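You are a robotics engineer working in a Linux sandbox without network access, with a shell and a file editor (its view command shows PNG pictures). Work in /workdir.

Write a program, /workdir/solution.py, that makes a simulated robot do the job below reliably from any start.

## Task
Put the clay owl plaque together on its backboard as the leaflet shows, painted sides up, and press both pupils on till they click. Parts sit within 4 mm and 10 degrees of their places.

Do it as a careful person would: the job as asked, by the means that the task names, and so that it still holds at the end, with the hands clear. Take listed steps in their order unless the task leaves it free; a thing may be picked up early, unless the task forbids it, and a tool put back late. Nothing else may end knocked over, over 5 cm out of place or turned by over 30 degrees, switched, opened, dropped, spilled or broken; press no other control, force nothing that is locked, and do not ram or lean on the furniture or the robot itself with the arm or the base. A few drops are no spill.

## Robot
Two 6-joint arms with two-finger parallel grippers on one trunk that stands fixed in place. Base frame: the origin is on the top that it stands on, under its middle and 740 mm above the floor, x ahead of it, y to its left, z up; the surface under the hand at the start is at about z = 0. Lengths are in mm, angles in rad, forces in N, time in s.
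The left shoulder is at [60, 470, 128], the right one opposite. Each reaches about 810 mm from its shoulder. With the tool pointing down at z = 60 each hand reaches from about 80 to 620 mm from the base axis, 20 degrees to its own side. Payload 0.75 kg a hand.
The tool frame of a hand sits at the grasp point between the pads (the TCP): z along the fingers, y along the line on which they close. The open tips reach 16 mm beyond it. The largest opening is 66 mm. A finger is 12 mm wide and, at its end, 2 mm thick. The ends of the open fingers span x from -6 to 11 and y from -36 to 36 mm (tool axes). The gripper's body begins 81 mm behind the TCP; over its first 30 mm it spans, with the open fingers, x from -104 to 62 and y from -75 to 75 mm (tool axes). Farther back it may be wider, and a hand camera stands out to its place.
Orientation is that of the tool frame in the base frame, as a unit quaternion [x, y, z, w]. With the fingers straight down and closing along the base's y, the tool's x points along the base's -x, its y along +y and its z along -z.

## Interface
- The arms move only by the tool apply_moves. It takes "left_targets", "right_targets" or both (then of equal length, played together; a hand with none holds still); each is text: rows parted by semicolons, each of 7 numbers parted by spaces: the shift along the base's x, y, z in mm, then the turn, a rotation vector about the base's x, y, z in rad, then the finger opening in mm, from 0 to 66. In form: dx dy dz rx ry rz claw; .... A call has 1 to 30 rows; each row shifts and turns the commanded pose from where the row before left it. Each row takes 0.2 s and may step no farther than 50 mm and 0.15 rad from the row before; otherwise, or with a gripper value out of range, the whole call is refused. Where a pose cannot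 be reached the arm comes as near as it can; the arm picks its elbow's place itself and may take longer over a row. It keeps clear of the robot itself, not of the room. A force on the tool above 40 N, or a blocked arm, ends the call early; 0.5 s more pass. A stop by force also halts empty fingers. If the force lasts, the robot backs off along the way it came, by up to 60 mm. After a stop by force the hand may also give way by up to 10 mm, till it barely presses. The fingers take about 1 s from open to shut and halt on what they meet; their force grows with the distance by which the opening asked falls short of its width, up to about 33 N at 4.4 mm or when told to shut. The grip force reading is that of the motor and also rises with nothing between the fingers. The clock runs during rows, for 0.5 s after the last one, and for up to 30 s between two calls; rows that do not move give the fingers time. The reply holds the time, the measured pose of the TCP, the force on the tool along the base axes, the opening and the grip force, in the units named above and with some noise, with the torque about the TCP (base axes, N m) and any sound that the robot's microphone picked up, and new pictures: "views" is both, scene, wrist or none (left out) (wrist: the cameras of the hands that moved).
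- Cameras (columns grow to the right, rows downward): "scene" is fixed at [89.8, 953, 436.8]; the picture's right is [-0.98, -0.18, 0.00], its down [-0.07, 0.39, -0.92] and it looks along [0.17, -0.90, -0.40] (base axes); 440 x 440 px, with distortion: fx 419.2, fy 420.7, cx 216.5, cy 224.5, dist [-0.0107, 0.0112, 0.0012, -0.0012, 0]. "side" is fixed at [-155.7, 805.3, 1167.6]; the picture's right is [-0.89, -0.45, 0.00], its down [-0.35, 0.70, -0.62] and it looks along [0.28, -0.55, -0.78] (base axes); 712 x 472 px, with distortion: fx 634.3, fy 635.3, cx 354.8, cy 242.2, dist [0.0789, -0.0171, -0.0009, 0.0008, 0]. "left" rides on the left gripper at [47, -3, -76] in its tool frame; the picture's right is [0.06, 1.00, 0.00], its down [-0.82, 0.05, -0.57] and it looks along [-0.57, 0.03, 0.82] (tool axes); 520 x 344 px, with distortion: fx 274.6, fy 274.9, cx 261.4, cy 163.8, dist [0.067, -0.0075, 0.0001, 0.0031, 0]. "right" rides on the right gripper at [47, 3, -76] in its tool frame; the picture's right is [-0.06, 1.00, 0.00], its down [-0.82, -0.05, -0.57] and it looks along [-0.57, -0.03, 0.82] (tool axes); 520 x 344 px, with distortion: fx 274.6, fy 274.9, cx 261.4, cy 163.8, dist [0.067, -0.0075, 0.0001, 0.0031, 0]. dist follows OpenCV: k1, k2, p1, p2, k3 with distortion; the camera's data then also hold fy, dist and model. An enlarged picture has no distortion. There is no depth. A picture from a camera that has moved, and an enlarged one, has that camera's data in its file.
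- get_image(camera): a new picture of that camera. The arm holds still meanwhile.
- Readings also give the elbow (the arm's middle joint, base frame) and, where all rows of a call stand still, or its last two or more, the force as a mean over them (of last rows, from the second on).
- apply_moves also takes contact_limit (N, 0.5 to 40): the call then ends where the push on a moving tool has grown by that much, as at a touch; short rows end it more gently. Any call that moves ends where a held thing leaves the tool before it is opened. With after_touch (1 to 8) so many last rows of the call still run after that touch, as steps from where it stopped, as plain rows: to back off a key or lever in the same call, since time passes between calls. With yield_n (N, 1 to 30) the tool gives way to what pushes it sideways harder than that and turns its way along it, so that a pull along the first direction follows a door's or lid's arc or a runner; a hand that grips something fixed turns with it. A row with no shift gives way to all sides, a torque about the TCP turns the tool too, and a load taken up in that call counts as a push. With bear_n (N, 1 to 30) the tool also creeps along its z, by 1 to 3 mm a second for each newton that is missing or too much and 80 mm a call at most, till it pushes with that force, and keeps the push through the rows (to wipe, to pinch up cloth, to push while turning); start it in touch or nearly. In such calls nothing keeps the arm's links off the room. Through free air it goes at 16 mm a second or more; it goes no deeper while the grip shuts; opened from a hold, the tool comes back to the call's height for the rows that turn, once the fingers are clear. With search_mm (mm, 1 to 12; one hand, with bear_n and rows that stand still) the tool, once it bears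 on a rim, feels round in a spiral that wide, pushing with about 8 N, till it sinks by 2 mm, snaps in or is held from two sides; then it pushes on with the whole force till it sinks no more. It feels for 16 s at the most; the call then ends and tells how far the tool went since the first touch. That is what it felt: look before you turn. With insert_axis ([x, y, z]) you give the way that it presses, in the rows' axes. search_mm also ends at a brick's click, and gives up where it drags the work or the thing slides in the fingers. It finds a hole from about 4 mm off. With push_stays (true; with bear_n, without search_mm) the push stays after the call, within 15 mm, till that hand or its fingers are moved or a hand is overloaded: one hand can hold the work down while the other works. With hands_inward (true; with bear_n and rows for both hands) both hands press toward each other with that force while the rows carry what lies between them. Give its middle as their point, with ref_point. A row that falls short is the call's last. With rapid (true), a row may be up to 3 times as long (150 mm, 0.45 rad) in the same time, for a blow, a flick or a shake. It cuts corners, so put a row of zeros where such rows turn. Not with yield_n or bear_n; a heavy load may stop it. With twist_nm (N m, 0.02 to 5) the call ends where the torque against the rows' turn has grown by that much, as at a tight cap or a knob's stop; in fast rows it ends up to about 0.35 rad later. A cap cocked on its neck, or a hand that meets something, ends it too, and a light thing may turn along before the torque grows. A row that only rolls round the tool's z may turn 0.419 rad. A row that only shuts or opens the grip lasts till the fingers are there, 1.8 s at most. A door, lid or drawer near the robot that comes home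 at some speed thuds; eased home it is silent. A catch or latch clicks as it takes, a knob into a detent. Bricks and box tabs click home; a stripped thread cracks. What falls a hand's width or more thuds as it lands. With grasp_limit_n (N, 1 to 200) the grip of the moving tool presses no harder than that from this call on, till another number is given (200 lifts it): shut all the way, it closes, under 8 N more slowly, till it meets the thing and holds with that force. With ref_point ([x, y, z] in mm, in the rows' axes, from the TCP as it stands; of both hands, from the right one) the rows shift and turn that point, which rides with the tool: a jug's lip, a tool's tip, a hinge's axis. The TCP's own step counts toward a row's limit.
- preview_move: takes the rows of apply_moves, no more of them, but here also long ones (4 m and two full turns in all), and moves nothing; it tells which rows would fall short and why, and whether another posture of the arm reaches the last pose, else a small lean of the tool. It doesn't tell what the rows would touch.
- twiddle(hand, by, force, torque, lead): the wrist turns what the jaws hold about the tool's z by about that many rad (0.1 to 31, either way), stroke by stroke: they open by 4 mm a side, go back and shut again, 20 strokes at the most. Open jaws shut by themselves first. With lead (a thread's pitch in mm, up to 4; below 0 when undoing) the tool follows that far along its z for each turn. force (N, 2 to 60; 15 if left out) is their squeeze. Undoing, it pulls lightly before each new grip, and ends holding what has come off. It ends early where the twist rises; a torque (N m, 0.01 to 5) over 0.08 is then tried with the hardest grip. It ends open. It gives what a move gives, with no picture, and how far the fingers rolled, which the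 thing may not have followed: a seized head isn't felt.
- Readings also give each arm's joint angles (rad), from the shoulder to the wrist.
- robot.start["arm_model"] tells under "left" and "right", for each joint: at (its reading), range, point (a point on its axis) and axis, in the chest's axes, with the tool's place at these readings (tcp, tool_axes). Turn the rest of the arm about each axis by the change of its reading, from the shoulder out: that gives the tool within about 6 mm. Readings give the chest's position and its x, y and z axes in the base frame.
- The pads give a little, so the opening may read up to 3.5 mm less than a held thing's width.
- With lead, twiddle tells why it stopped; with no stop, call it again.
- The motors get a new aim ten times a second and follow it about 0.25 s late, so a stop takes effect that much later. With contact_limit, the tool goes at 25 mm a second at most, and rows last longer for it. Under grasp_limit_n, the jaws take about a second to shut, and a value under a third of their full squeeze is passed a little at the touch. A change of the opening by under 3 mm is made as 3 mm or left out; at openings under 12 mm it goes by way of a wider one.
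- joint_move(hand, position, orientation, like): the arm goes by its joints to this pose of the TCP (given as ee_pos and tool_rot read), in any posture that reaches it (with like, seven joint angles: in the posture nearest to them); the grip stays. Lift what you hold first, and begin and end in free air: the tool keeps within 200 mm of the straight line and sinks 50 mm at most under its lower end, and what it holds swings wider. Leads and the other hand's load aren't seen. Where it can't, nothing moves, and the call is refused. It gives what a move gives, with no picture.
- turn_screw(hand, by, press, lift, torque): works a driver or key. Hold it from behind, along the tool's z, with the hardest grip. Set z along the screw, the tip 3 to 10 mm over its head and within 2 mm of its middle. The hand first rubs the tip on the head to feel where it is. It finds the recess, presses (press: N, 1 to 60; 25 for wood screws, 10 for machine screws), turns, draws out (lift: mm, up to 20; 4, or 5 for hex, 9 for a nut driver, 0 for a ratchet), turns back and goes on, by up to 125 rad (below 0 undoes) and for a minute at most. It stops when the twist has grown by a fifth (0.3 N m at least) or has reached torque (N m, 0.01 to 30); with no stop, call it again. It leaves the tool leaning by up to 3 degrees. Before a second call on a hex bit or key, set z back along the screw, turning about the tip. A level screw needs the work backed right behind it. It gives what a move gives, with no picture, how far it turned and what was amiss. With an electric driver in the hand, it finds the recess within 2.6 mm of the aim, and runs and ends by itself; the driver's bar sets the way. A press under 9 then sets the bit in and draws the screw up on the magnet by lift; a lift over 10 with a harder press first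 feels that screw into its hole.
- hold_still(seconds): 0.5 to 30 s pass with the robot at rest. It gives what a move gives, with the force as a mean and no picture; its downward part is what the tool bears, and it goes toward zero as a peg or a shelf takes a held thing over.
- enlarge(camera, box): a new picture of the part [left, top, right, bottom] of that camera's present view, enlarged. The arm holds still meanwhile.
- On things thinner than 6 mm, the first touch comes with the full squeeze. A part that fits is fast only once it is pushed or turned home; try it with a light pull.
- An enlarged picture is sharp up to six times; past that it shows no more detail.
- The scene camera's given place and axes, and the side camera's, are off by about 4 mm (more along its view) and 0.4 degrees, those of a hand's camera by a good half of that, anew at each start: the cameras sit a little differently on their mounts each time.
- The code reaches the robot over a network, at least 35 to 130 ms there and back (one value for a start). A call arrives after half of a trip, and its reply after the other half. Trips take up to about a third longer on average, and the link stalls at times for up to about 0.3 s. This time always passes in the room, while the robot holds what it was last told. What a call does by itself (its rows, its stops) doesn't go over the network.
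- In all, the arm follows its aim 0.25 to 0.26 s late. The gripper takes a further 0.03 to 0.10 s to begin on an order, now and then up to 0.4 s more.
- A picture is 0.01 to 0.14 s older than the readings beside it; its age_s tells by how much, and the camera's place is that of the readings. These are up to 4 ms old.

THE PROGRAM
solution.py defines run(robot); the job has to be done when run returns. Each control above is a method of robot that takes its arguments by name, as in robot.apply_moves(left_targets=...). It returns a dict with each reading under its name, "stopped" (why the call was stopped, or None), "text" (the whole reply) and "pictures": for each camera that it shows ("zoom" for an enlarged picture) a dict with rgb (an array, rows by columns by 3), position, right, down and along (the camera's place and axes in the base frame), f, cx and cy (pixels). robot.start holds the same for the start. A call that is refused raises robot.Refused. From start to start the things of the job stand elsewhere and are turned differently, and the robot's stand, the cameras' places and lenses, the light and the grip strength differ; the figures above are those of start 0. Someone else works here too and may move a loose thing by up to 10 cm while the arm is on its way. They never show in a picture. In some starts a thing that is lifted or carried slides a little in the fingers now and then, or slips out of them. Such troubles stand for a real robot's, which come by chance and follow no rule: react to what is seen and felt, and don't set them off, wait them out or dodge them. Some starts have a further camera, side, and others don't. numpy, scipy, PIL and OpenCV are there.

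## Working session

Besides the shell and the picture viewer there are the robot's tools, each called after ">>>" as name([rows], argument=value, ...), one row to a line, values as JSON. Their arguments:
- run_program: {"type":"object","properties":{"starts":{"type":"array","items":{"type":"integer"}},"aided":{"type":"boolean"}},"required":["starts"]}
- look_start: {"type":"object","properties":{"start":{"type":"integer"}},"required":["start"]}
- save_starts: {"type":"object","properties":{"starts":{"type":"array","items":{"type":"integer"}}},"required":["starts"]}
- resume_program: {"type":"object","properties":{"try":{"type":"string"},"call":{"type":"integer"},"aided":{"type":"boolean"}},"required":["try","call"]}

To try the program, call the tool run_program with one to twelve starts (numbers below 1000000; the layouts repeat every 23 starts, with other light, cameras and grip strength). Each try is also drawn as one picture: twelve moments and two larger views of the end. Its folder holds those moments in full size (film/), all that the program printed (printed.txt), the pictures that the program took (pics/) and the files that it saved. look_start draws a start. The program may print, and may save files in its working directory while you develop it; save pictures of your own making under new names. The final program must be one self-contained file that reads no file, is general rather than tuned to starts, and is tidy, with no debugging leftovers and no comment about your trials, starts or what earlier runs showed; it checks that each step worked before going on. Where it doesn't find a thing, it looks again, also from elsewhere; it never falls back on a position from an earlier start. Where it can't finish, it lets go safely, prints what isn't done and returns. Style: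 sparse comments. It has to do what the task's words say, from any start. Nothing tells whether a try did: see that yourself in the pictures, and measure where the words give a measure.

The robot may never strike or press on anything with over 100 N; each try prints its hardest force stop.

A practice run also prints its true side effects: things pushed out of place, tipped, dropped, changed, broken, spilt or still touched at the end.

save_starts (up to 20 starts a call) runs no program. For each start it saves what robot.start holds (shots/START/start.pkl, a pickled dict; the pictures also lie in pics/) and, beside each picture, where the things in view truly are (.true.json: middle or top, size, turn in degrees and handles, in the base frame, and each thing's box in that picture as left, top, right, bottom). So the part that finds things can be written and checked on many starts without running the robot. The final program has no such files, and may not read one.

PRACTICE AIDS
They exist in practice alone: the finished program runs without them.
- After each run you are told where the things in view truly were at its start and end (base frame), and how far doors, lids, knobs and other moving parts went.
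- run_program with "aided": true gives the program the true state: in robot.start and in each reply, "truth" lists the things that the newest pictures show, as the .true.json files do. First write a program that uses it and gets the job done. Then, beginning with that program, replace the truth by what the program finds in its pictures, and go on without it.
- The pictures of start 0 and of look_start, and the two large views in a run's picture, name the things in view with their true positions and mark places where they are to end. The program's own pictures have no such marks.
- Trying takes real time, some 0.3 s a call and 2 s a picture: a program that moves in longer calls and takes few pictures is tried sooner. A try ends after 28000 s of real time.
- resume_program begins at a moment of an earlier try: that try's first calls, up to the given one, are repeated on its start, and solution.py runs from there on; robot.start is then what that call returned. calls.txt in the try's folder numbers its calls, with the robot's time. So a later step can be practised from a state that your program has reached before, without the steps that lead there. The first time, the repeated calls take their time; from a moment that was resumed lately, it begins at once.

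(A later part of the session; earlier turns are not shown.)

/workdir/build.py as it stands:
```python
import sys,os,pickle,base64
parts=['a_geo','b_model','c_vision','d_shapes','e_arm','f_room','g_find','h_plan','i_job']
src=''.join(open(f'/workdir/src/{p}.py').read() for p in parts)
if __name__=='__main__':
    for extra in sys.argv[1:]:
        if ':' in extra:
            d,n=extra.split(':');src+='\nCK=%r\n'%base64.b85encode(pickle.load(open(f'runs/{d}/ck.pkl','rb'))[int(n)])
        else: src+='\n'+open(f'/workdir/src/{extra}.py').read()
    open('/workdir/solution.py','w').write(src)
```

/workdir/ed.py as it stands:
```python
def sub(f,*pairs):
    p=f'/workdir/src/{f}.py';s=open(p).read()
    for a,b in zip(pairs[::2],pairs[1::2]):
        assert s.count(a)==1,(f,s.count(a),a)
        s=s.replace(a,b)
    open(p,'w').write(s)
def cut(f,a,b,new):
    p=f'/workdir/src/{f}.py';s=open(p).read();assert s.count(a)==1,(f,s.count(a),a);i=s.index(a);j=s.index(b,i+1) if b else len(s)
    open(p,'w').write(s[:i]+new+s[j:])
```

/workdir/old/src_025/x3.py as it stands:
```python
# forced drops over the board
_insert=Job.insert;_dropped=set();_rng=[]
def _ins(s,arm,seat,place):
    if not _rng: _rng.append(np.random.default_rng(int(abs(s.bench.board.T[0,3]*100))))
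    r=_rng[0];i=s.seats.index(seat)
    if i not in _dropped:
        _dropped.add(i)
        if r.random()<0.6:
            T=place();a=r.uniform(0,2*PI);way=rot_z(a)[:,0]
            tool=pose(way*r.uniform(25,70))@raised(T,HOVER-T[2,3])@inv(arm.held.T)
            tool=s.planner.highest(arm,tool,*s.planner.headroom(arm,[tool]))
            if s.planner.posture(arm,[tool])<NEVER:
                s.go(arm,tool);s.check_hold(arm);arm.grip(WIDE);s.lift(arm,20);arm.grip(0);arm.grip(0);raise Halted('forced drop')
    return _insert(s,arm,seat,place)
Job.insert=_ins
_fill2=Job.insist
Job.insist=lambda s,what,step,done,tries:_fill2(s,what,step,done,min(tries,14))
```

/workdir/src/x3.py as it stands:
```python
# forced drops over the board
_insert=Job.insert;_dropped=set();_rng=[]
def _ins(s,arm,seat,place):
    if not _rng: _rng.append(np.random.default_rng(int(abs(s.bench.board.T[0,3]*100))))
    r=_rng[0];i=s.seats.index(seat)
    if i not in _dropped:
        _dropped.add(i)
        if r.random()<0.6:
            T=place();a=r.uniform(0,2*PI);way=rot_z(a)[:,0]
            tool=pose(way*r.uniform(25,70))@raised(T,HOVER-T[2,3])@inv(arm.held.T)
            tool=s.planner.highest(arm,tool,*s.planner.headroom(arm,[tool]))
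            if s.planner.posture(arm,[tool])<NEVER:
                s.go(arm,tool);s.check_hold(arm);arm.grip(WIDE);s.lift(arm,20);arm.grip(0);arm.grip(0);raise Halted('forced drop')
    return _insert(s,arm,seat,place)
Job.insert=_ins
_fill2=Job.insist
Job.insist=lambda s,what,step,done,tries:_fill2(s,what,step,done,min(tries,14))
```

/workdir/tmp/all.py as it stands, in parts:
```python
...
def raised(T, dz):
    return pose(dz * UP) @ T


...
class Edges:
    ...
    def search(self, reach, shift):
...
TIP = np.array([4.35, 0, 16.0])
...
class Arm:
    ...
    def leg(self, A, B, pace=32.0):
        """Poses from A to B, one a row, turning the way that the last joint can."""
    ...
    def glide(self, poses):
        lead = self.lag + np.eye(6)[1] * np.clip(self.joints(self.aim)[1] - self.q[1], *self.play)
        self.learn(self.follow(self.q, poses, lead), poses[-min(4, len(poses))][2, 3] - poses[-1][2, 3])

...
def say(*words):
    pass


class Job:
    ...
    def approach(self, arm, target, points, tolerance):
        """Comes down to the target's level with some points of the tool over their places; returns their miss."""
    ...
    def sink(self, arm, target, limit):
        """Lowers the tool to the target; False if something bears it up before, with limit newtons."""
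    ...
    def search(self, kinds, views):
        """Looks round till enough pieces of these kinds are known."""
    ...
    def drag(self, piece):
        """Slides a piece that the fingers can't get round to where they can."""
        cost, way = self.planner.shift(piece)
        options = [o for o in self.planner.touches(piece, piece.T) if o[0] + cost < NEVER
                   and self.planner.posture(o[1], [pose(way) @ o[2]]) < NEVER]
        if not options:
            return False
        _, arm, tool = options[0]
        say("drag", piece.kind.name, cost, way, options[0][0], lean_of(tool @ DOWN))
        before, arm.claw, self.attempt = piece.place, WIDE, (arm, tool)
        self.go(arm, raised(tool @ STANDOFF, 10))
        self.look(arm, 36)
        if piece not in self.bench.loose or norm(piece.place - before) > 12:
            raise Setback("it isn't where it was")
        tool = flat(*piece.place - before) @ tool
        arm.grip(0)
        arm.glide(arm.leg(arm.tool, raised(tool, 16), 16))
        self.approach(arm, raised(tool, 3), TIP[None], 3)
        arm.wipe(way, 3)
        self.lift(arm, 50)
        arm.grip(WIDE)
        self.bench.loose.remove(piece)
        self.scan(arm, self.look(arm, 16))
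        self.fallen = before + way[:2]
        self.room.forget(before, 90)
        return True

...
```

>>> resume_program(try="024_start30", call=794)

```text
start 30: the program ran to its end; ended at 1615 s after 106 calls; force stops 0; side effects: none; picture: runs/029_start30/film.png
truly, at the start (base frame, mm): plaque backboard middle [285.0, -60.0, 26.0], turned -90.0 degrees; long breast piece middle [206.0, 106.0, 5.0], turned -85.0 degrees; medium breast piece middle [363.0, 106.0, 5.0], turned -93.0 degrees; short breast piece middle [327.0, -284.0, 5.0], turned -166.0 degrees; long left wing middle [115.0, 213.0, 5.0], turned -20.0 degrees; medium left wing middle [316.0, 403.0, 5.0], turned -146.0 degrees; short left wing middle [244.0, 203.0, 5.0], turned 14.0 degrees; long right wing middle [461.0, 54.0, 5.0], turned 176.0 degrees; medium right wing middle [234.0, -268.0, 5.0], turned 40.0 degrees; short right wing middle [414.0, -263.0, 5.0], turned -87.0 degrees; owl head middle [498.0, 273.0, 5.0], turned 132.0 degrees; owl face middle [239.0, -556.0, 10.0], turned 56.0 degrees; owl beak middle [97.0, -23.0, 7.0], turned 2.0 degrees; eye ring middle [281.0, -384.0, 5.0], turned 116.0 degrees; eye ring middle [205.0, -432.0, 5.0], turned 56.0 degrees; clay branch middle [344.0, 247.0, 10.0], turned -87.0 degrees
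truly, at the end (base frame, mm): plaque backboard middle [285.0, -60.0, 26.0], turned -90.0 degrees; long breast piece middle [265.0, -60.0, 19.0], turned -91.0 degrees; medium breast piece middle [284.0, -61.0, 29.0], turned -89.0 degrees; short breast piece middle [303.0, -61.0, 39.0], turned -91.0 degrees; long left wing middle [275.0, -6.0, 19.0], turned -94.0 degrees; medium left wing middle [290.0, -8.0, 29.0], turned -91.0 degrees; short left wing middle [304.0, -9.0, 39.0], turned -88.0 degrees; long right wing middle [274.0, -113.0, 19.0], turned -89.0 degrees; medium right wing middle [290.0, -113.0, 29.0], turned -87.0 degrees; short right wing middle [304.0, -113.0, 39.0], turned -90.0 degrees; owl head middle [370.0, -61.0, 19.0], turned -90.0 degrees; owl face middle [361.0, -61.0, 34.0], turned -90.0 degrees; owl beak middle [346.0, -61.0, 41.0], turned -87.0 degrees; eye ring middle [281.0, -384.0, 5.0], turned 116.0 degrees; eye ring middle [205.0, -432.0, 5.0], turned 56.0 degrees; clay branch middle [190.0, -61.0, 24.0], turned -90.0 degrees
```

```bash
cd /workdir && cut -c1-150 runs/029_start30/say.txt | grep -v -e 'look' -e approach | head -70; python3 build.py dev x4 024_start24:630
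```

```text
0 == seat 14 beak t 1427.9
0   hunt beak [ 337. -126.]
3   stray? [ 377. -138.] 23 89 [0.3 0.9 0. ] 46 1.0 [0. 2.] [(np.float64(5.2), 0.0), (np.float64(5.2), 0.0)]
3   hunt beak [ 337. -126.]
5   stray? [ 378. -137.] 21 90 [ 0.3  0.9 -0. ] 70 0.74 [0. 2.] [(np.float64(3.9), 0.93), (np.float64(2.3), 0.82)]
5   seated [ 23.4 -83.1 -13.   30.8 118.9 121.5] 70 0.74
5   righting inf 6.4 60 7 32
5   righting inf 6.4 60 7 32
5   righting inf 9.3 70 14 23
5   righting inf 10.1 -60 21 32
5   righting inf 10.1 -60 21 32
5   righting inf 14.4 -70 34 23
5 drag beak 1.4023333333333332 [-17.30687754 -10.02357171   0.        ] 0.0 0.0
18   SETBACK the hand has met something
21   seated [ 23.1 -83.4 -12.9  31.2 117.7 122.8] 53 1.0
21   righting inf 6.4 60 7 31
21   righting inf 6.4 60 7 31
21   righting inf 9.3 70 14 22
21   righting inf 7.7 -50 14 41
21   righting inf 7.2 -50 14 41
21   righting inf 10.1 -60 21 31
21 drag beak 1.4023333333333332 [-17.30684316 -10.02363107   0.        ] 0.0 0.0
33   found beak [ 371. -170.] 0.9 1.28
33 beak 17.5 right tilt 0 open 50.0 
45   gripped 28.7 of 30.5 miss [ 0.1  0.3 -0.3]
47   hold [ 0.1 -0.2  0.2  0.1  0.3 -0.2] 82 1.0
50   hold [-0.  -0.   0.1 -0.   0.2  0. ] 84 1.0
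52   hold [ 0.  -0.  -0.   0.1  0.   0.1] 86 0.99
57   sunk False drop 8.3 [ 0.5  0.7  8.4  0.3 -0.2  0.4] 18.1
58   hold [ 0.   0.  -0.  -0.2  0.1 -0.1] 90 1.0
61   hold [ 0.   0.  -0.   0.1 -0.1  0.1] 83 0.99
66   sunk False drop 8.4 [-0.4 -0.1  8.5  0.4 -0.1  0. ] 10.55
67   hold [ 0.  -0.  -0.   0.   0.1  0. ] 88 1.0
70   hold [-0.  -0.   0.1  0.1 -0.1  0. ] 84 0.99
79   sunk False drop 8.3 [-0.7  1.2  8.7  0.1  0.2  0. ] 10.06
80   hold [ 0.  -0.  -0.1  0.1 -0.1 -0. ] 85 0.99
83   hold [-0.  -0.   0.1 -0.1  0.1 -0.1] 81 1.0
87   sunk False drop 8.4 [ 0.1 -0.4  8.7  0.3 -0.3 -0.1] 10.09
88   hold [-0.   0.   0.  -0.1  0.   0.1] 89 0.99
89   SETBACK it won't go on its pegs
93   hold [-0.   0.   0.  -0.  -0.1 -0. ] 84 1.0
95   hold [ 0.  -0.  -0.  -0.1  0.1 -0.1] 87 0.99
100   sunk True drop 8.4 [ 0.8  0.4  5.1  0.4 -0.1 -0.1] 6.97
101   hold [ 0.1  0.  -0.1  0.   0.   0.1] 87 0.99
105   seated [-0.1  0.1 -0.3 -0.2 -0.5  2.9] 82 0.83
```

>>> resume_program(try="024_start24", call=652)

```text
start 24: the program ran to its end; ended at 1287 s after 63 calls; force stops 0; side effects: none; picture: runs/030_start24/film.png
truly, at the start (base frame, mm): plaque backboard middle [335.0, -10.0, 26.0], turned -90.0 degrees; long breast piece middle [244.0, 157.0, 5.0], turned -94.0 degrees; medium breast piece middle [509.0, 222.0, 5.0], turned -177.0 degrees; short breast piece middle [524.0, -424.0, 5.0], turned 39.0 degrees; long left wing middle [269.0, 381.0, 5.0], turned 26.0 degrees; medium left wing middle [288.0, 251.0, 5.0], turned -168.0 degrees; short left wing middle [145.0, -84.0, 5.0], turned 0.0 degrees; long right wing middle [232.0, -171.0, 5.0], turned -91.0 degrees; medium right wing middle [368.0, -167.0, 5.0], turned -78.0 degrees; short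 right wing middle [159.0, -277.0, 5.0], turned 15.0 degrees; owl head middle [544.0, 367.0, 5.0], turned -135.0 degrees; owl face middle [446.0, -300.0, 10.0], turned -32.0 degrees; owl beak middle [241.0, -325.0, 7.0], turned -72.0 degrees; eye ring middle [298.0, -235.0, 5.0], turned -22.0 degrees; eye ring middle [336.0, -375.0, 5.0], turned 161.0 degrees; clay branch middle [392.0, 333.0, 10.0], turned -97.0 degrees
truly, at the end (base frame, mm): plaque backboard middle [335.0, -10.0, 26.0], turned -90.0 degrees; long breast piece middle [315.0, -10.0, 19.0], turned -90.0 degrees; medium breast piece middle [334.0, -10.0, 29.0], turned -90.0 degrees; short breast piece middle [354.0, -11.0, 39.0], turned -89.0 degrees; long left wing middle [325.0, 43.0, 19.0], turned -90.0 degrees; medium left wing middle [340.0, 43.0, 29.0], turned -91.0 degrees; short left wing middle [354.0, 42.0, 39.0], turned -91.0 degrees; long right wing middle [325.0, -64.0, 19.0], turned -86.0 degrees; medium right wing middle [340.0, -63.0, 29.0], turned -89.0 degrees; short right wing middle [354.0, -62.0, 39.0], turned -89.0 degrees; owl head middle [419.0, -10.0, 19.0], turned -90.0 degrees; owl face middle [410.0, -10.0, 34.0], turned -90.0 degrees; owl beak middle [395.0, -11.0, 41.0], turned -90.0 degrees; eye ring middle [414.0, -34.0, 39.0], turned -112.0 degrees; eye ring middle [414.0, 14.0, 39.0], turned -2.0 degrees; clay branch middle [240.0, -10.0, 24.0], turned -90.0 degrees
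```

```bash
cd /workdir && cut -c1-150 runs/030_start24/say.txt | grep -v -e 'look' -e approach | head -70; python3 build.py dev x4 024_start29:258
```

```text
0 == seat 16 eye ring t 1165.8
0   hunt eye ring [478. -11.]
3   stray? [481. -10.] 10 48 [ 0.7 -0.   0.7] 25 1.0 [0. 2.] [(np.float64(4.5), 0.64), (np.float64(3.9), 0.59)]
3   seated [ 56.1 -23.4 -23.9   0.5  47.7  -0. ] 25 1.0
3   righting 0.0 9.1 60 7 28
3   righting 5.2 5.5 50 0 24
3   righting 1.6 8.6 60 7 26
3   righting 1.8 11.2 -60 21 26
3   righting 1.9 11.5 -60 21 18
3   righting 2.0 11.2 -60 21 26
3 eye ring 0.9 right tilt 60 open 50 relay
16   gripped 28.7 of 29.8 miss [0.4 0.3 0.1]
18   hold [-0.2 -0.3  0.3  0.1 -0.4 -0.5] 62 0.85
20   hold [ 0.2  0.3 -0.4 -0.  -0.3  0.1] 75 0.97
27 eye ring 1.3 left tilt -10 open 50.0 
41   gripped 28.3 of 29.8 miss [0.3 0.  0.9]
43   hold [ 0.  -0.1  0.2  0.7 -0.8  0.3] 81 0.79
45   hold [-0.3  0.2  0.4 -1.1 -0.3 -0.1] 58 0.91
47   hold [ 0.   0.  -0.  -0.3  0.2 -0.2] 74 0.96
57   sunk True drop 0.0 [ 0.3 -0.2  0.4 -0.3 -0.1 -0.1] 9.28
58   hold [ 0.1 -0.2  1.   2.6 13.7  0.3] 73 0.97
62   seated [ 0.1 -0.2  0.2  0.2  0.1  0. ] 64 1.0
```

>>> resume_program(try="024_start29", call=280)

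```text
start 29: the program ran to its end; ended at 772 s after 120 calls; force stops 0; side effects: none; picture: runs/031_start29/film.png
truly, at the start (base frame, mm): plaque backboard middle [327.0, 28.0, 26.0], turned -91.0 degrees; long breast piece middle [310.0, 231.0, 5.0], turned -74.0 degrees; medium breast piece middle [456.0, 201.0, 5.0], turned 107.0 degrees; short breast piece middle [432.0, -124.0, 5.0], turned 178.0 degrees; long left wing middle [132.0, 238.0, 5.0], turned 25.0 degrees; medium left wing middle [352.0, 354.0, 5.0], turned 120.0 degrees; short left wing middle [226.0, 324.0, 5.0], turned 88.0 degrees; long right wing middle [268.0, -110.0, 5.0], turned -90.0 degrees; medium right wing middle [302.0, -231.0, 5.0], turned 95.0 degrees; short right wing middle [461.0, -228.0, 5.0], turned 83.0 degrees; owl head middle [456.0, 337.0, 5.0], turned 89.0 degrees; owl face middle [565.0, -175.0, 10.0], turned -28.0 degrees; owl beak middle [124.0, -48.0, 7.0], turned -150.0 degrees; eye ring middle [167.0, -313.0, 5.0], turned -57.0 degrees; eye ring middle [242.0, -427.0, 5.0], turned -4.0 degrees; clay branch middle [276.0, 474.0, 10.0], turned 19.0 degrees
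truly, at the end (base frame, mm): plaque backboard middle [326.0, 29.0, 26.0], turned -91.0 degrees; long breast piece middle [306.0, 28.0, 19.0], turned -89.0 degrees; medium breast piece middle [456.0, 201.0, 5.0], turned 107.0 degrees; short breast piece middle [432.0, -124.0, 5.0], turned 178.0 degrees; long left wing middle [317.0, 84.0, 19.0], turned -95.0 degrees; medium left wing middle [332.0, 81.0, 29.0], turned -91.0 degrees; short left wing middle [226.0, 324.0, 5.0], turned 88.0 degrees; long right wing middle [315.0, -24.0, 19.0], turned -88.0 degrees; medium right wing middle [302.0, -231.0, 5.0], turned 95.0 degrees; short right wing middle [461.0, -228.0, 5.0], turned 83.0 degrees; owl head middle [411.0, 28.0, 19.0], turned -91.0 degrees; owl face middle [565.0, -175.0, 10.0], turned -28.0 degrees; owl beak middle [124.0, -48.0, 7.0], turned -150.0 degrees; eye ring middle [167.0, -313.0, 5.0], turned -57.0 degrees; eye ring middle [242.0, -427.0, 5.0], turned -4.0 degrees; clay branch middle [232.0, 32.0, 24.0], turned -91.0 degrees
```

```bash
cd /workdir && cut -c1-150 runs/031_start29/say.txt | grep -v -e 'look' -e approach | head -90
```

```text
0 == seat 5 medium left wing t 515.2
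0   hunt medium left wing [351.  29.]
4   stray? [348.  -7.] 43 147 [-0.  -0.5 -0.8] 130 0.98 [0.   1.47] [(np.float64(6.6), 0.86), (np.float64(2.0), 0.79)]
4   seated [ 13.2 -83.9  19.6 146.7  -3.9   0.4] 130 0.98
4   righting inf 31.0 140 68 49
4   righting inf 34.0 150 78 43
4   righting inf 35.7 150 85 43
4   righting inf 40.9 -150 106 43
4   righting inf 38.9 -150 99 43
4   righting inf 41.0 -150 106 43
4 drag medium left wing 5.760138462956314 [-54.98441047   1.30942946   0.        ] 0.24866728145853764 0.17453292519943317
20   SETBACK the hand has met something
23   seated [ 13.2 -83.6  19.7 147.2  -3.7   0.5] 158 0.74
23   righting inf 31.0 140 68 49
23   righting inf 34.0 150 78 42
23   righting inf 35.7 150 85 43
23   righting inf 40.9 -150 106 43
23   righting inf 38.9 -150 99 42
23   righting inf 41.0 -150 106 43
23 drag medium left wing 5.729447925871915 [-54.98438967   1.31030256   0.        ] 0.24866728145853764 0.17453292519943317
40   SETBACK the hand has met something
43   seated [ 16.  -83.4  19.6 147.2  -4.2  -0.3] 159 0.74
43   righting inf 31.0 140 68 50
43   righting inf 34.0 150 78 43
43   righting inf 35.8 150 85 43
43   righting inf 35.4 -140 89 50
43   righting inf 35.4 -140 89 50
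43   righting inf 41.0 -150 106 43
43 drag medium left wing 5.361161480859127 [-54.98442251   1.30892387   0.        ] 0.24866728145853764 0.17453292519943317
58   hunt medium left wing [295.  -5.]
61   stray? [317.  -3.] 34 178 [ 0.  0. -1.] 137 0.91 [0.  1.3] [(np.float64(5.6), 0.72), (np.float64(-0.4), 0.65)]
61   seated [ -18.   -81.7   10.5 -177.3   -2.1   -0.9] 137 0.91
61   righting 0.2 32.0 140 75 41
61   righting 0.3 30.5 140 75 41
61   righting 0.2 30.5 140 68 41
61   righting 0.6 33.7 -130 86 51
61   righting 0.8 32.3 -130 86 51
61   righting 0.6 31.8 -130 79 51
61 medium left wing 3.1 left tilt 140 open 60 relay
74   gripped 38.4 of 40 miss [0.  0.1 0. ]
76   hold [ 0.1 -0.2  0.2 -0.2  0.1  0. ] 141 1.0
78   hold [-0.   0.   0.1  0.2  0.4  0.2] 146 0.99
84   lost sight of medium left wing 146
85   hunt medium left wing [137. 189.]
87   found medium left wing [150. 197.] 1.0 1.42
87 medium left wing 0.2 left tilt 0 open 60.0 
99   gripped 38.8 of 40 miss [ 0.2 -1.   1.2]
101   hold [-0.   0.2  0.2  0.1 -0.1  0.3] 191 1.0
104   hold [-0.  -0.  -0.1 -0.   0.2 -0. ] 207 0.98
106   hold [ 0.   0.   0.  -0.  -0.1  0. ] 207 0.99
114   sunk True drop 0.0 [-0.2 -0.2  0.8 -0.1 -0.   0. ] 5.55
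115   hold [-0.1 -0.   0.   0.1 -0.   0. ] 159 1.0
119   seated [-0.3  0.3  0.2  0.2  0.2  0. ] 121 0.94
```

```bash
cd /workdir && cat > t14.py <<'EOF'
import glob,re,collections
D=collections.defaultdict(list)
for f in glob.glob('runs/02[2345]_*/say.txt'):
    for l in open(f):
        if '== seat' in l: name=' '.join(l.split()[4:-2])
        if m:=re.search(r'sunk \w+ drop (\S+)',l): D[name].append(float(m[1]))
for k,v in D.items(): print(k,len(v),sorted(v)[-8:])
EOF
python3 t14.py
```

```text
long left wing 22 [0.0, 0.0, 0.0, 0.0, 0.0, 0.0, 0.0, 0.0]
long right wing 22 [0.0, 0.0, 0.0, 0.0, 0.0, 0.0, 0.0, 0.0]
long breast piece 22 [9.1, 9.1, 9.5, 9.5, 9.5, 9.7, 9.8, 10.4]
branch 24 [3.5, 3.6, 3.7, 3.9, 4.2, 4.3, 5.0, 5.0]
head 23 [8.6, 8.6, 8.7, 8.9, 8.9, 9.0, 9.1, 9.2]
medium left wing 22 [0.0, 0.0, 0.0, 0.0, 0.0, 0.0, 0.0, 0.2]
medium right wing 22 [0.0, 0.0, 0.0, 0.0, 0.0, 0.0, 0.0, 0.0]
medium breast piece 21 [9.0, 9.1, 9.1, 9.3, 9.3, 9.4, 9.5, 9.6]
foot 43 [0.0, 0.0, 0.0, 0.0, 0.0, 0.0, 0.2, 0.6]
face 22 [2.0, 2.2, 2.3, 2.4, 2.6, 2.7, 3.5, 4.3]
short left wing 21 [0.0, 0.0, 0.0, 0.0, 0.0, 0.0, 0.0, 0.2]
short right wing 21 [0.0, 0.0, 0.0, 0.0, 0.0, 0.0, 0.0, 0.1]
short breast piece 20 [8.0, 8.1, 8.6, 8.6, 9.5, 9.5, 9.6, 9.6]
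beak 20 [0.0, 0.0, 0.0, 0.0, 0.0, 0.2, 1.2, 1.8]
eye ring 40 [0.0, 0.0, 0.0, 0.0, 0.5, 2.8, 3.0, 3.1]
pupil 46 [0.0, 0.0, 0.4, 1.8, 1.8, 2.1, 2.2, 2.5]
```

```bash
cd /workdir && for f in runs/02[235]_*/say.txt; do awk '/== seat 13/{p=1} /== seat 14/{p=0} p' $f | grep -e sunk -e tilt -e seated | cut -c1-90 | tr '\n' '|'; echo; done
```

```text
518 short breast piece 3.0 right tilt -10 open 66.0 |542   sunk True drop 9.6 [ 0.4  0.6  6.7  0.3  0.1 -0.1] 5.18|547   seated [ 0.3 -0.3  0.3 -0.1  0.2  0. ] 153 1.0|
477 short breast piece 6.4 right tilt -30 open 66.0 |503   sunk True drop 0.0 [ 0.8  0.1  0.2  0.2 -0.1 -0. ] 9.28|508   seated [-0.4 -0.5  0.4 -0.1  0.2 -0.3] 168 1.0|
482 short breast piece 3.6 right tilt -10 open 66.0 |504   sunk True drop 0.0 [-0.7 -0.4  0.1 -0.1  0.1  0.1] 6.74|509   seated [-0.5 -0.5  0.4 -0.4 -0.2  0.3] 112 1.0|
504 short breast piece 2.6 right tilt 0 open 66.0 |525   sunk True drop 9.6 [-0.4 -0.1  6.   0.1  0.2 -0.2] 5.42|530   seated [-0.1  0.   0.7 -0.1 -0.3 -0.2] 161 0.98|
465 short breast piece 2.6 right tilt 0 open 66.0 |493   sunk True drop 9.5 [ 0.6  0.6  3.  -0.  -0.2  0.3] 6.61|498   seated [ 0.6  0.6  1.  -0.  -0.3  0.3] 156 0.96|
480 short breast piece 4.5 right tilt -20 open 66.0 |504   sunk True drop 0.0 [-0.3  0.1  0.5  0.2  0.1  0. ] 8.27|509   seated [-0.3  0.2  0.4 -0.1 -0.2  0.4] 154 1.0|
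498 short breast piece 3.3 right tilt 0 open 66.0 |519   sunk True drop 8.6 [ 0.3  0.6  5.4 -0.1 -0.1 -0.5] 0.15|524   seated [ 0.   0.3  0.4  0.2  0.2 -0.1] 168 0.85|
455 short breast piece 2.6 right tilt 0 open 66.0 |478   sunk True drop 8.0 [-0.5 -0.2  5.9 -0.2 -0.   0.1] 5.17|483   seated [-0.2 -0.3  1.   0.4 -0.4 -0.5] 182 0.86|
566 short breast piece 5.7 right tilt -20 open 66.0 |591   sunk True drop 0.0 [ 0.7  0.5  0.5 -0.   0.  -0. ] 8.23|596   seated [ 0.6  0.5  0.6 -0.3 -0.3  0.2] 120 1.0|
470 short breast piece 2.6 right tilt 0 open 66.0 |493   sunk True drop 8.1 [-0.5 -0.3  5.4  0.  -0.1  0. ] 3.99|498   seated [-0.4 -0.4  0.5  0.1  0.1  0.1] 174 0.78|
499 short breast piece 6.4 right tilt -30 open 66.0 |525   sunk True drop 0.0 [ 0.9  0.3  0.5 -0.4  0.1  0. ] 7.5|530   seated [ 0.3  0.4  0.4 -0.2 -0.1  0. ] 130 1.0|
493 short breast piece 4.5 right tilt -20 open 66.0 |516   sunk True drop 0.0 [-0.1 -0.6  0.5 -0.4  0.3 -0.3] 5.93|521   seated [-0.1 -0.4  0.3 -0.2 -0.  -0.1] 122 1.0|
492 short breast piece 6.4 right tilt -30 open 66.0 |519   sunk True drop 0.0 [ 0.7  0.4  0.4 -0.1 -0.1  0. ] 9.73|524   seated [ 0.1  0.2  0.4 -0.1 -0.1  0.2] 126 1.0|
562 short breast piece 4.3 right tilt -10 open 66.0 |586   sunk True drop 0.0 [ 0.6 -0.1  0.4  0.2 -0.1 -0.2] 6.84|591   seated [ 0.2 -0.6  0.5 -0.1  0.3 -0.4] 206 1.0|
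456 short breast piece 2.6 right tilt 0 open 66.0 |481   sunk True drop 3.2 [ 0.2  0.8  2.7  0.2  0.2 -0.2] 4.83|486   seated [ 0.4 -0.2  0.8 -0.  -0.3 -0.2] 110 1.0|
519 short breast piece 6.3 right tilt -20 open 66.0 |551   sunk True drop 0.0 [-0.4  0.4  0.7 -0.  -0.3 -0.1] 3.3|556   seated [-0.6  0.3  0.4 -0.5 -0.1  0.1] 107 1.0|
448 short breast piece 3.0 right tilt -10 open 66.0 |468 short breast piece 3.1 right tilt 10 open 66.0 |490   sunk True drop 9.5 [-0.7  0.   4.5 -0.1 -0.2  0.1] 4.58|495   seated [-0.3 -0.2  0.4 -0.1  0.1 -0.1] 124 0.98|
504 short breast piece 3.6 right tilt -10 open 66.0 |528   sunk True drop 0.0 [ 0.1  0.2  0.3  0.  -0.   0. ] 7.01|533   seated [0.  0.1 0.3 0.  0.1 0. ] 117 0.99|
```

```bash
cd /workdir && cat > tmp/e6.py <<'EOF'
from ed import *
sub('i_job','''        arm.glide(arm.leg(arm.tool, raised(tool, 16), 16))
        self.approach(arm, raised(tool, 3), TIP[None], 3)
''','''        arm.glide(arm.leg(arm.tool, raised(tool, 24), 16))
        self.approach(arm, raised(tool, 12), TIP[None], 3)
        self.sink(arm, raised(tool, 3), 3)
''')
EOF
PYTHONPATH=. python3 tmp/e6.py; sed -i 's/min(tries,14)/min(tries,20)/' src/x3.py; python3 build.py dev x3; python3 -c "import solution"
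```

```text
(no output)
```

>>> run_program(starts=[32,33,34,48])

```text
start 32: the program ran to its end; ended at 1108 s after 579 calls; force stops 0; side effects: none; picture: runs/032_start32/film.png
truly, at the start (base frame, mm): plaque backboard middle [336.0, 45.0, 26.0], turned -88.0 degrees; long breast piece middle [279.0, 205.0, 5.0], turned -88.0 degrees; medium breast piece middle [412.0, 199.0, 5.0], turned -89.0 degrees; short breast piece middle [321.0, -325.0, 5.0], turned -16.0 degrees; long left wing middle [305.0, 429.0, 5.0], turned -165.0 degrees; medium left wing middle [299.0, 301.0, 5.0], turned 54.0 degrees; short left wing middle [115.0, 279.0, 5.0], turned 50.0 degrees; long right wing middle [241.0, -285.0, 5.0], turned -179.0 degrees; medium right wing middle [254.0, -95.0, 5.0], turned -94.0 degrees; short right wing middle [546.0, -301.0, 5.0], turned -42.0 degrees; owl head middle [568.0, 353.0, 5.0], turned 54.0 degrees; owl face middle [373.0, -135.0, 10.0], turned 0.0 degrees; owl beak middle [146.0, -60.0, 7.0], turned 42.0 degrees; eye ring middle [517.0, -423.0, 5.0], turned -95.0 degrees; eye ring middle [114.0, -135.0, 5.0], turned -114.0 degrees; clay branch middle [414.0, 345.0, 10.0], turned -83.0 degrees
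truly, at the end (base frame, mm): plaque backboard middle [331.0, 43.0, 26.0], turned -88.0 degrees; long breast piece middle [311.0, 42.0, 19.0], turned -87.0 degrees; medium breast piece middle [331.0, 44.0, 29.0], turned -88.0 degrees; short breast piece middle [321.0, -325.0, 5.0], turned -16.0 degrees; long left wing middle [320.0, 97.0, 19.0], turned -92.0 degrees; medium left wing middle [335.0, 97.0, 29.0], turned -92.0 degrees; short left wing middle [115.0, 279.0, 5.0], turned 50.0 degrees; long right wing middle [323.0, -11.0, 19.0], turned -85.0 degrees; medium right wing middle [338.0, -9.0, 29.0], turned -85.0 degrees; short right wing middle [546.0, -301.0, 5.0], turned -42.0 degrees; owl head middle [416.0, 46.0, 19.0], turned -88.0 degrees; owl face middle [373.0, -135.0, 10.0], turned 0.0 degrees; owl beak middle [146.0, -60.0, 7.0], turned 42.0 degrees; eye ring middle [517.0, -423.0, 5.0], turned -95.0 degrees; eye ring middle [114.0, -135.0, 5.0], turned -114.0 degrees; clay branch middle [237.0, 41.0, 24.0], turned -88.0 degrees
Stopped at <<run_path>.Piece object at 0x7fb64bbfb070>
Stopped at clearing the hands: there is no place to set it down
Not done: foot, face, short left wing, short right wing, short breast piece, beak, eye ring, eye ring, pupil, pupil

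start 33: the program ran to its end; ended at 2152 s after 818 calls; force stops 0; side effects: none; picture: runs/032_start33/film.png
truly, at the start (base frame, mm): plaque backboard middle [345.0, -13.0, 26.0], turned -95.0 degrees; long breast piece middle [53.0, 176.0, 5.0], turned -144.0 degrees; medium breast piece middle [329.0, 156.0, 5.0], turned -91.0 degrees; short breast piece middle [467.0, -486.0, 5.0], turned -6.0 degrees; long left wing middle [122.0, 322.0, 5.0], turned -93.0 degrees; medium left wing middle [182.0, 173.0, 5.0], turned 0.0 degrees; short left wing middle [239.0, 424.0, 5.0], turned 126.0 degrees; long right wing middle [107.0, -210.0, 5.0], turned 90.0 degrees; medium right wing middle [160.0, -358.0, 5.0], turned -95.0 degrees; short right wing middle [309.0, -459.0, 5.0], turned 16.0 degrees; owl head middle [472.0, 304.0, 5.0], turned 95.0 degrees; owl face middle [461.0, -254.0, 10.0], turned -109.0 degrees; owl beak middle [518.0, -154.0, 7.0], turned -158.0 degrees; eye ring middle [302.0, -329.0, 5.0], turned 35.0 degrees; eye ring middle [455.0, -161.0, 5.0], turned 61.0 degrees; clay branch middle [360.0, 346.0, 10.0], turned -76.0 degrees
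truly, at the end (base frame, mm): plaque backboard middle [344.0, -9.0, 26.0], turned -95.0 degrees; long breast piece middle [324.0, -8.0, 19.0], turned -93.0 degrees; medium breast piece middle [343.0, -8.0, 29.0], turned -96.0 degrees; short breast piece middle [467.0, -486.0, 5.0], turned -6.0 degrees; long left wing middle [339.0, 46.0, 19.0], turned -99.0 degrees; medium left wing middle [354.0, 44.0, 29.0], turned -99.0 degrees; short left wing middle [239.0, 424.0, 5.0], turned 126.0 degrees; long right wing middle [330.0, -62.0, 19.0], turned -91.0 degrees; medium right wing middle [345.0, -62.0, 29.0], turned -91.0 degrees; short right wing middle [309.0, -459.0, 5.0], turned 16.0 degrees; owl head middle [429.0, -16.0, 19.0], turned -95.0 degrees; owl face middle [461.0, -254.0, 10.0], turned -109.0 degrees; owl beak middle [518.0, -154.0, 7.0], turned -158.0 degrees; eye ring middle [302.0, -329.0, 5.0], turned 35.0 degrees; eye ring middle [455.0, -161.0, 5.0], turned 61.0 degrees; clay branch middle [250.0, 0.0, 24.0], turned -95.0 degrees
Stopped at foot: it can't be found
Not done: foot, face, short left wing, short right wing, short breast piece, beak, eye ring, eye ring, pupil, pupil

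start 34: the program ran to its end; ended at 2670 s after 1150 calls; force stops 0; side effects: none; picture: runs/032_start34/film.png
truly, at the start (base frame, mm): plaque backboard middle [307.0, -56.0, 26.0], turned -88.0 degrees; long breast piece middle [278.0, 97.0, 5.0], turned -90.0 degrees; medium breast piece middle [416.0, 98.0, 5.0], turned -86.0 degrees; short breast piece middle [347.0, -237.0, 5.0], turned -87.0 degrees; long left wing middle [116.0, 284.0, 5.0], turned 45.0 degrees; medium left wing middle [138.0, 110.0, 5.0], turned 36.0 degrees; short left wing middle [244.0, 175.0, 5.0], turned -2.0 degrees; long right wing middle [170.0, -232.0, 5.0], turned -120.0 degrees; medium right wing middle [215.0, -447.0, 5.0], turned -178.0 degrees; short right wing middle [198.0, -342.0, 5.0], turned 62.0 degrees; owl head middle [555.0, 296.0, 5.0], turned 173.0 degrees; owl face middle [457.0, -326.0, 10.0], turned -89.0 degrees; owl beak middle [500.0, -239.0, 7.0], turned 2.0 degrees; eye ring middle [402.0, -424.0, 5.0], turned -143.0 degrees; eye ring middle [591.0, -383.0, 5.0], turned 103.0 degrees; clay branch middle [319.0, 251.0, 10.0], turned -176.0 degrees
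truly, at the end (base frame, mm): plaque backboard middle [307.0, -57.0, 26.0], turned -89.0 degrees; long breast piece middle [287.0, -55.0, 19.0], turned -91.0 degrees; medium breast piece middle [306.0, -56.0, 29.0], turned -89.0 degrees; short breast piece middle [326.0, -57.0, 39.0], turned -89.0 degrees; long left wing middle [296.0, -3.0, 19.0], turned -92.0 degrees; medium left wing middle [311.0, -4.0, 29.0], turned -92.0 degrees; short left wing middle [325.0, -4.0, 39.0], turned -89.0 degrees; long right wing middle [298.0, -109.0, 19.0], turned -88.0 degrees; medium right wing middle [313.0, -108.0, 29.0], turned -91.0 degrees; short right wing middle [327.0, -109.0, 39.0], turned -89.0 degrees; owl head middle [391.0, -55.0, 19.0], turned -89.0 degrees; owl face middle [382.0, -55.0, 34.0], turned -89.0 degrees; owl beak middle [336.0, -106.0, 51.0], turned -89.0 degrees; eye ring middle [402.0, -424.0, 5.0], turned -143.0 degrees; eye ring middle [591.0, -383.0, 5.0], turned 103.0 degrees; clay branch middle [213.0, -59.0, 24.0], turned -89.0 degrees
Stopped at beak: it can't be found
Not done: beak, eye ring, eye ring, pupil, pupil

start 48: the program ran to its end; ended at 2349 s after 955 calls; force stops 0; side effects: none; picture: runs/032_start48/film.png
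truly, at the start (base frame, mm): plaque backboard middle [340.0, -53.0, 26.0], turned -89.0 degrees; long breast piece middle [229.0, 133.0, 5.0], turned -89.0 degrees; medium breast piece middle [473.0, 126.0, 5.0], turned 85.0 degrees; short breast piece middle [402.0, -513.0, 5.0], turned -85.0 degrees; long left wing middle [330.0, 435.0, 5.0], turned 120.0 degrees; medium left wing middle [161.0, 252.0, 5.0], turned 122.0 degrees; short left wing middle [359.0, 103.0, 5.0], turned 117.0 degrees; long right wing middle [306.0, -189.0, 5.0], turned -90.0 degrees; medium right wing middle [98.0, -243.0, 5.0], turned 125.0 degrees; short right wing middle [298.0, -384.0, 5.0], turned 149.0 degrees; owl head middle [508.0, 355.0, 5.0], turned -101.0 degrees; owl face middle [465.0, -426.0, 10.0], turned -9.0 degrees; owl beak middle [105.0, -36.0, 7.0], turned -39.0 degrees; eye ring middle [168.0, -337.0, 5.0], turned 74.0 degrees; eye ring middle [430.0, -210.0, 5.0], turned 79.0 degrees; clay branch middle [377.0, 246.0, 10.0], turned -91.0 degrees
truly, at the end (base frame, mm): plaque backboard middle [339.0, -52.0, 26.0], turned -89.0 degrees; long breast piece middle [319.0, -54.0, 19.0], turned -87.0 degrees; medium breast piece middle [339.0, -51.0, 29.0], turned -90.0 degrees; short breast piece middle [402.0, -513.0, 5.0], turned -85.0 degrees; long left wing middle [327.0, 0.0, 19.0], turned -89.0 degrees; medium left wing middle [343.0, 1.0, 29.0], turned -89.0 degrees; short left wing middle [359.0, 103.0, 5.0], turned 117.0 degrees; long right wing middle [330.0, -106.0, 19.0], turned -85.0 degrees; medium right wing middle [345.0, -105.0, 29.0], turned -88.0 degrees; short right wing middle [298.0, -384.0, 5.0], turned 149.0 degrees; owl head middle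 [423.0, -50.0, 19.0], turned -89.0 degrees; owl face middle [465.0, -426.0, 10.0], turned -9.0 degrees; owl beak middle [105.0, -36.0, 7.0], turned -39.0 degrees; eye ring middle [168.0, -337.0, 5.0], turned 74.0 degrees; eye ring middle [430.0, -210.0, 5.0], turned 79.0 degrees; clay branch middle [245.0, -54.0, 24.0], turned -89.0 degrees
Stopped at foot: it isn't where it was
Not done: foot, face, short left wing, short right wing, short breast piece, beak, eye ring, eye ring, pupil, pupil
```

```bash
cd /workdir && for s in 32 33 34 48; do echo "## $s"; grep -c 'forced drop' runs/032_start$s/say.txt; done; awk '/== seat 8/{p=1} p' runs/032_start32/say.txt | grep -v -e ' look ' -e approach | cut -c1-150 | tail -70
```

```text
## 32
6
## 33
4
## 34
7
## 48
7
521   hold [ 0.4  0.2 -0.4 -0.9 -0.2  0.2] 102 0.81
523   hold [ 0.  -0.  -0.   0.2 -0.1  0. ] 103 0.81
526   hold [-0.   0.   0.  -0.2  0.  -0.1] 96 0.78
532   SETBACK the hand has met something
536   hold [-0.1 -0.1 -0.6  1.1  1.8 -0. ] 103 0.77
539   hold [ 0.8 -0.1 -0.4  0.   2.5 -1.2] 104 0.82
558   sunk False drop 3.0 [-0.6 -0.9 10.2 -0.3 -0.2 -0. ] 17.08
559 Traceback (most recent call last):
  File "solution.py", line 2014, in run
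    stage()
    ~~~~~^^
  File "solution.py", line 1990, in assemble
    self.fill(seat)
    ~~~~~~~~~^^^^^^
  File "solution.py", line 2069, in _f
    return _fill(s,seat)
  File "solution.py", line 1985, in fill
    self.insist(seat.kind.name, lambda: self.advance(seat), lambda: self.done(seat), 20)
    ~~~~~~~~~~~^^^^^^^^^^^^^^^^^^^^^^^^^^^^^^^^^^^^^^^^^^^^^^^^^^^^^^^^^^^^^^^^^^^^^^^^^
  File "solution.py", line 2105, in <lambda>
    Job.insist=lambda s,what,step,done,tries:_fill2(s,what,step,done,min(tries,20))
                                             ~~~~~~^^^^^^^^^^^^^^^^^^^^^^^^^^^^^^^^
  File "solution.py", line 1956, in insist
    step()
    ~~~~^^
  File "solution.py", line 1985, in <lambda>
    self.insist(seat.kind.name, lambda: self.advance(seat), lambda: self.done(seat), 20)
                                        ~~~~~~~~~~~~^^^^^^
  File "solution.py", line 1979, in advance
    self.mount(holder, seat)
    ~~~~~~~~~~^^^^^^^^^^^^^^
  File "solution.py", line 1818, in mount
    self.insert(arm, seat, lambda: self.seat_pose(seat) @ turn)
    ~~~~~~~~~~~^^^^^^^^^^^^^^^^^^^^^^^^^^^^^^^^^^^^^^^^^^^^^^^^
  File "solution.py", line 2102, in _ins
    return _insert(s,arm,seat,place)
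  File "solution.py", line 1804, in insert
    self.check_hold(arm)
    ~~~~~~~~~~~~~~~^^^^^
  File "solution.py", line 1700, in check_hold
    picture = self.look(arm, 10)
  File "solution.py", line 1509, in look
    missing = self.bench.update(arm, picture, slack)
  File "solution.py", line 2046, in _upd
    before=state(),s.doubt.copy(),[x.errors for x in s.arms];r=_update(s,arm,picture,*a,**k)
                                                               ~~~~~~~^^^^^^^^^^^^^^^^^^^^^^
  File "solution.py", line 907, in update
    supports.update({b: min(fitted[b].support, 0.4) for b in absent})
                            ~~~~~~^^^
KeyError: <<run_path>.Piece object at 0x7fb64bbfb070>

559   SETBACK there is no place to set it down
561   SETBACK there is no place to set it down
563   SETBACK there is no place to set it down
565   SETBACK there is no place to set it down
567   SETBACK there is no place to set it down
579 Traceback (most recent call last):
  File "solution.py", line 2014, in run
    stage()
    ~~~~~^^
  File "solution.py", line 2001, in withdraw
    self.insist("clearing the hands", self.clear, lambda: all(a.parked and not a.held for a in self.arms), 5)
    ~~~~~~~~~~~^^^^^^^^^^^^^^^^^^^^^^^^^^^^^^^^^^^^^^^^^^^^^^^^^^^^^^^^^^^^^^^^^^^^^^^^^^^^^^^^^^^^^^^^^^^^^^
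  File "solution.py", line 2105, in <lambda>
    Job.insist=lambda s,what,step,done,tries:_fill2(s,what,step,done,min(tries,20))
                                             ~~~~~~^^^^^^^^^^^^^^^^^^^^^^^^^^^^^^^^
  File "solution.py", line 1963, in insist
    raise Setback(f"{what}: {reason}")
<run_path>.Setback: clearing the hands: there is no place to set it down
```

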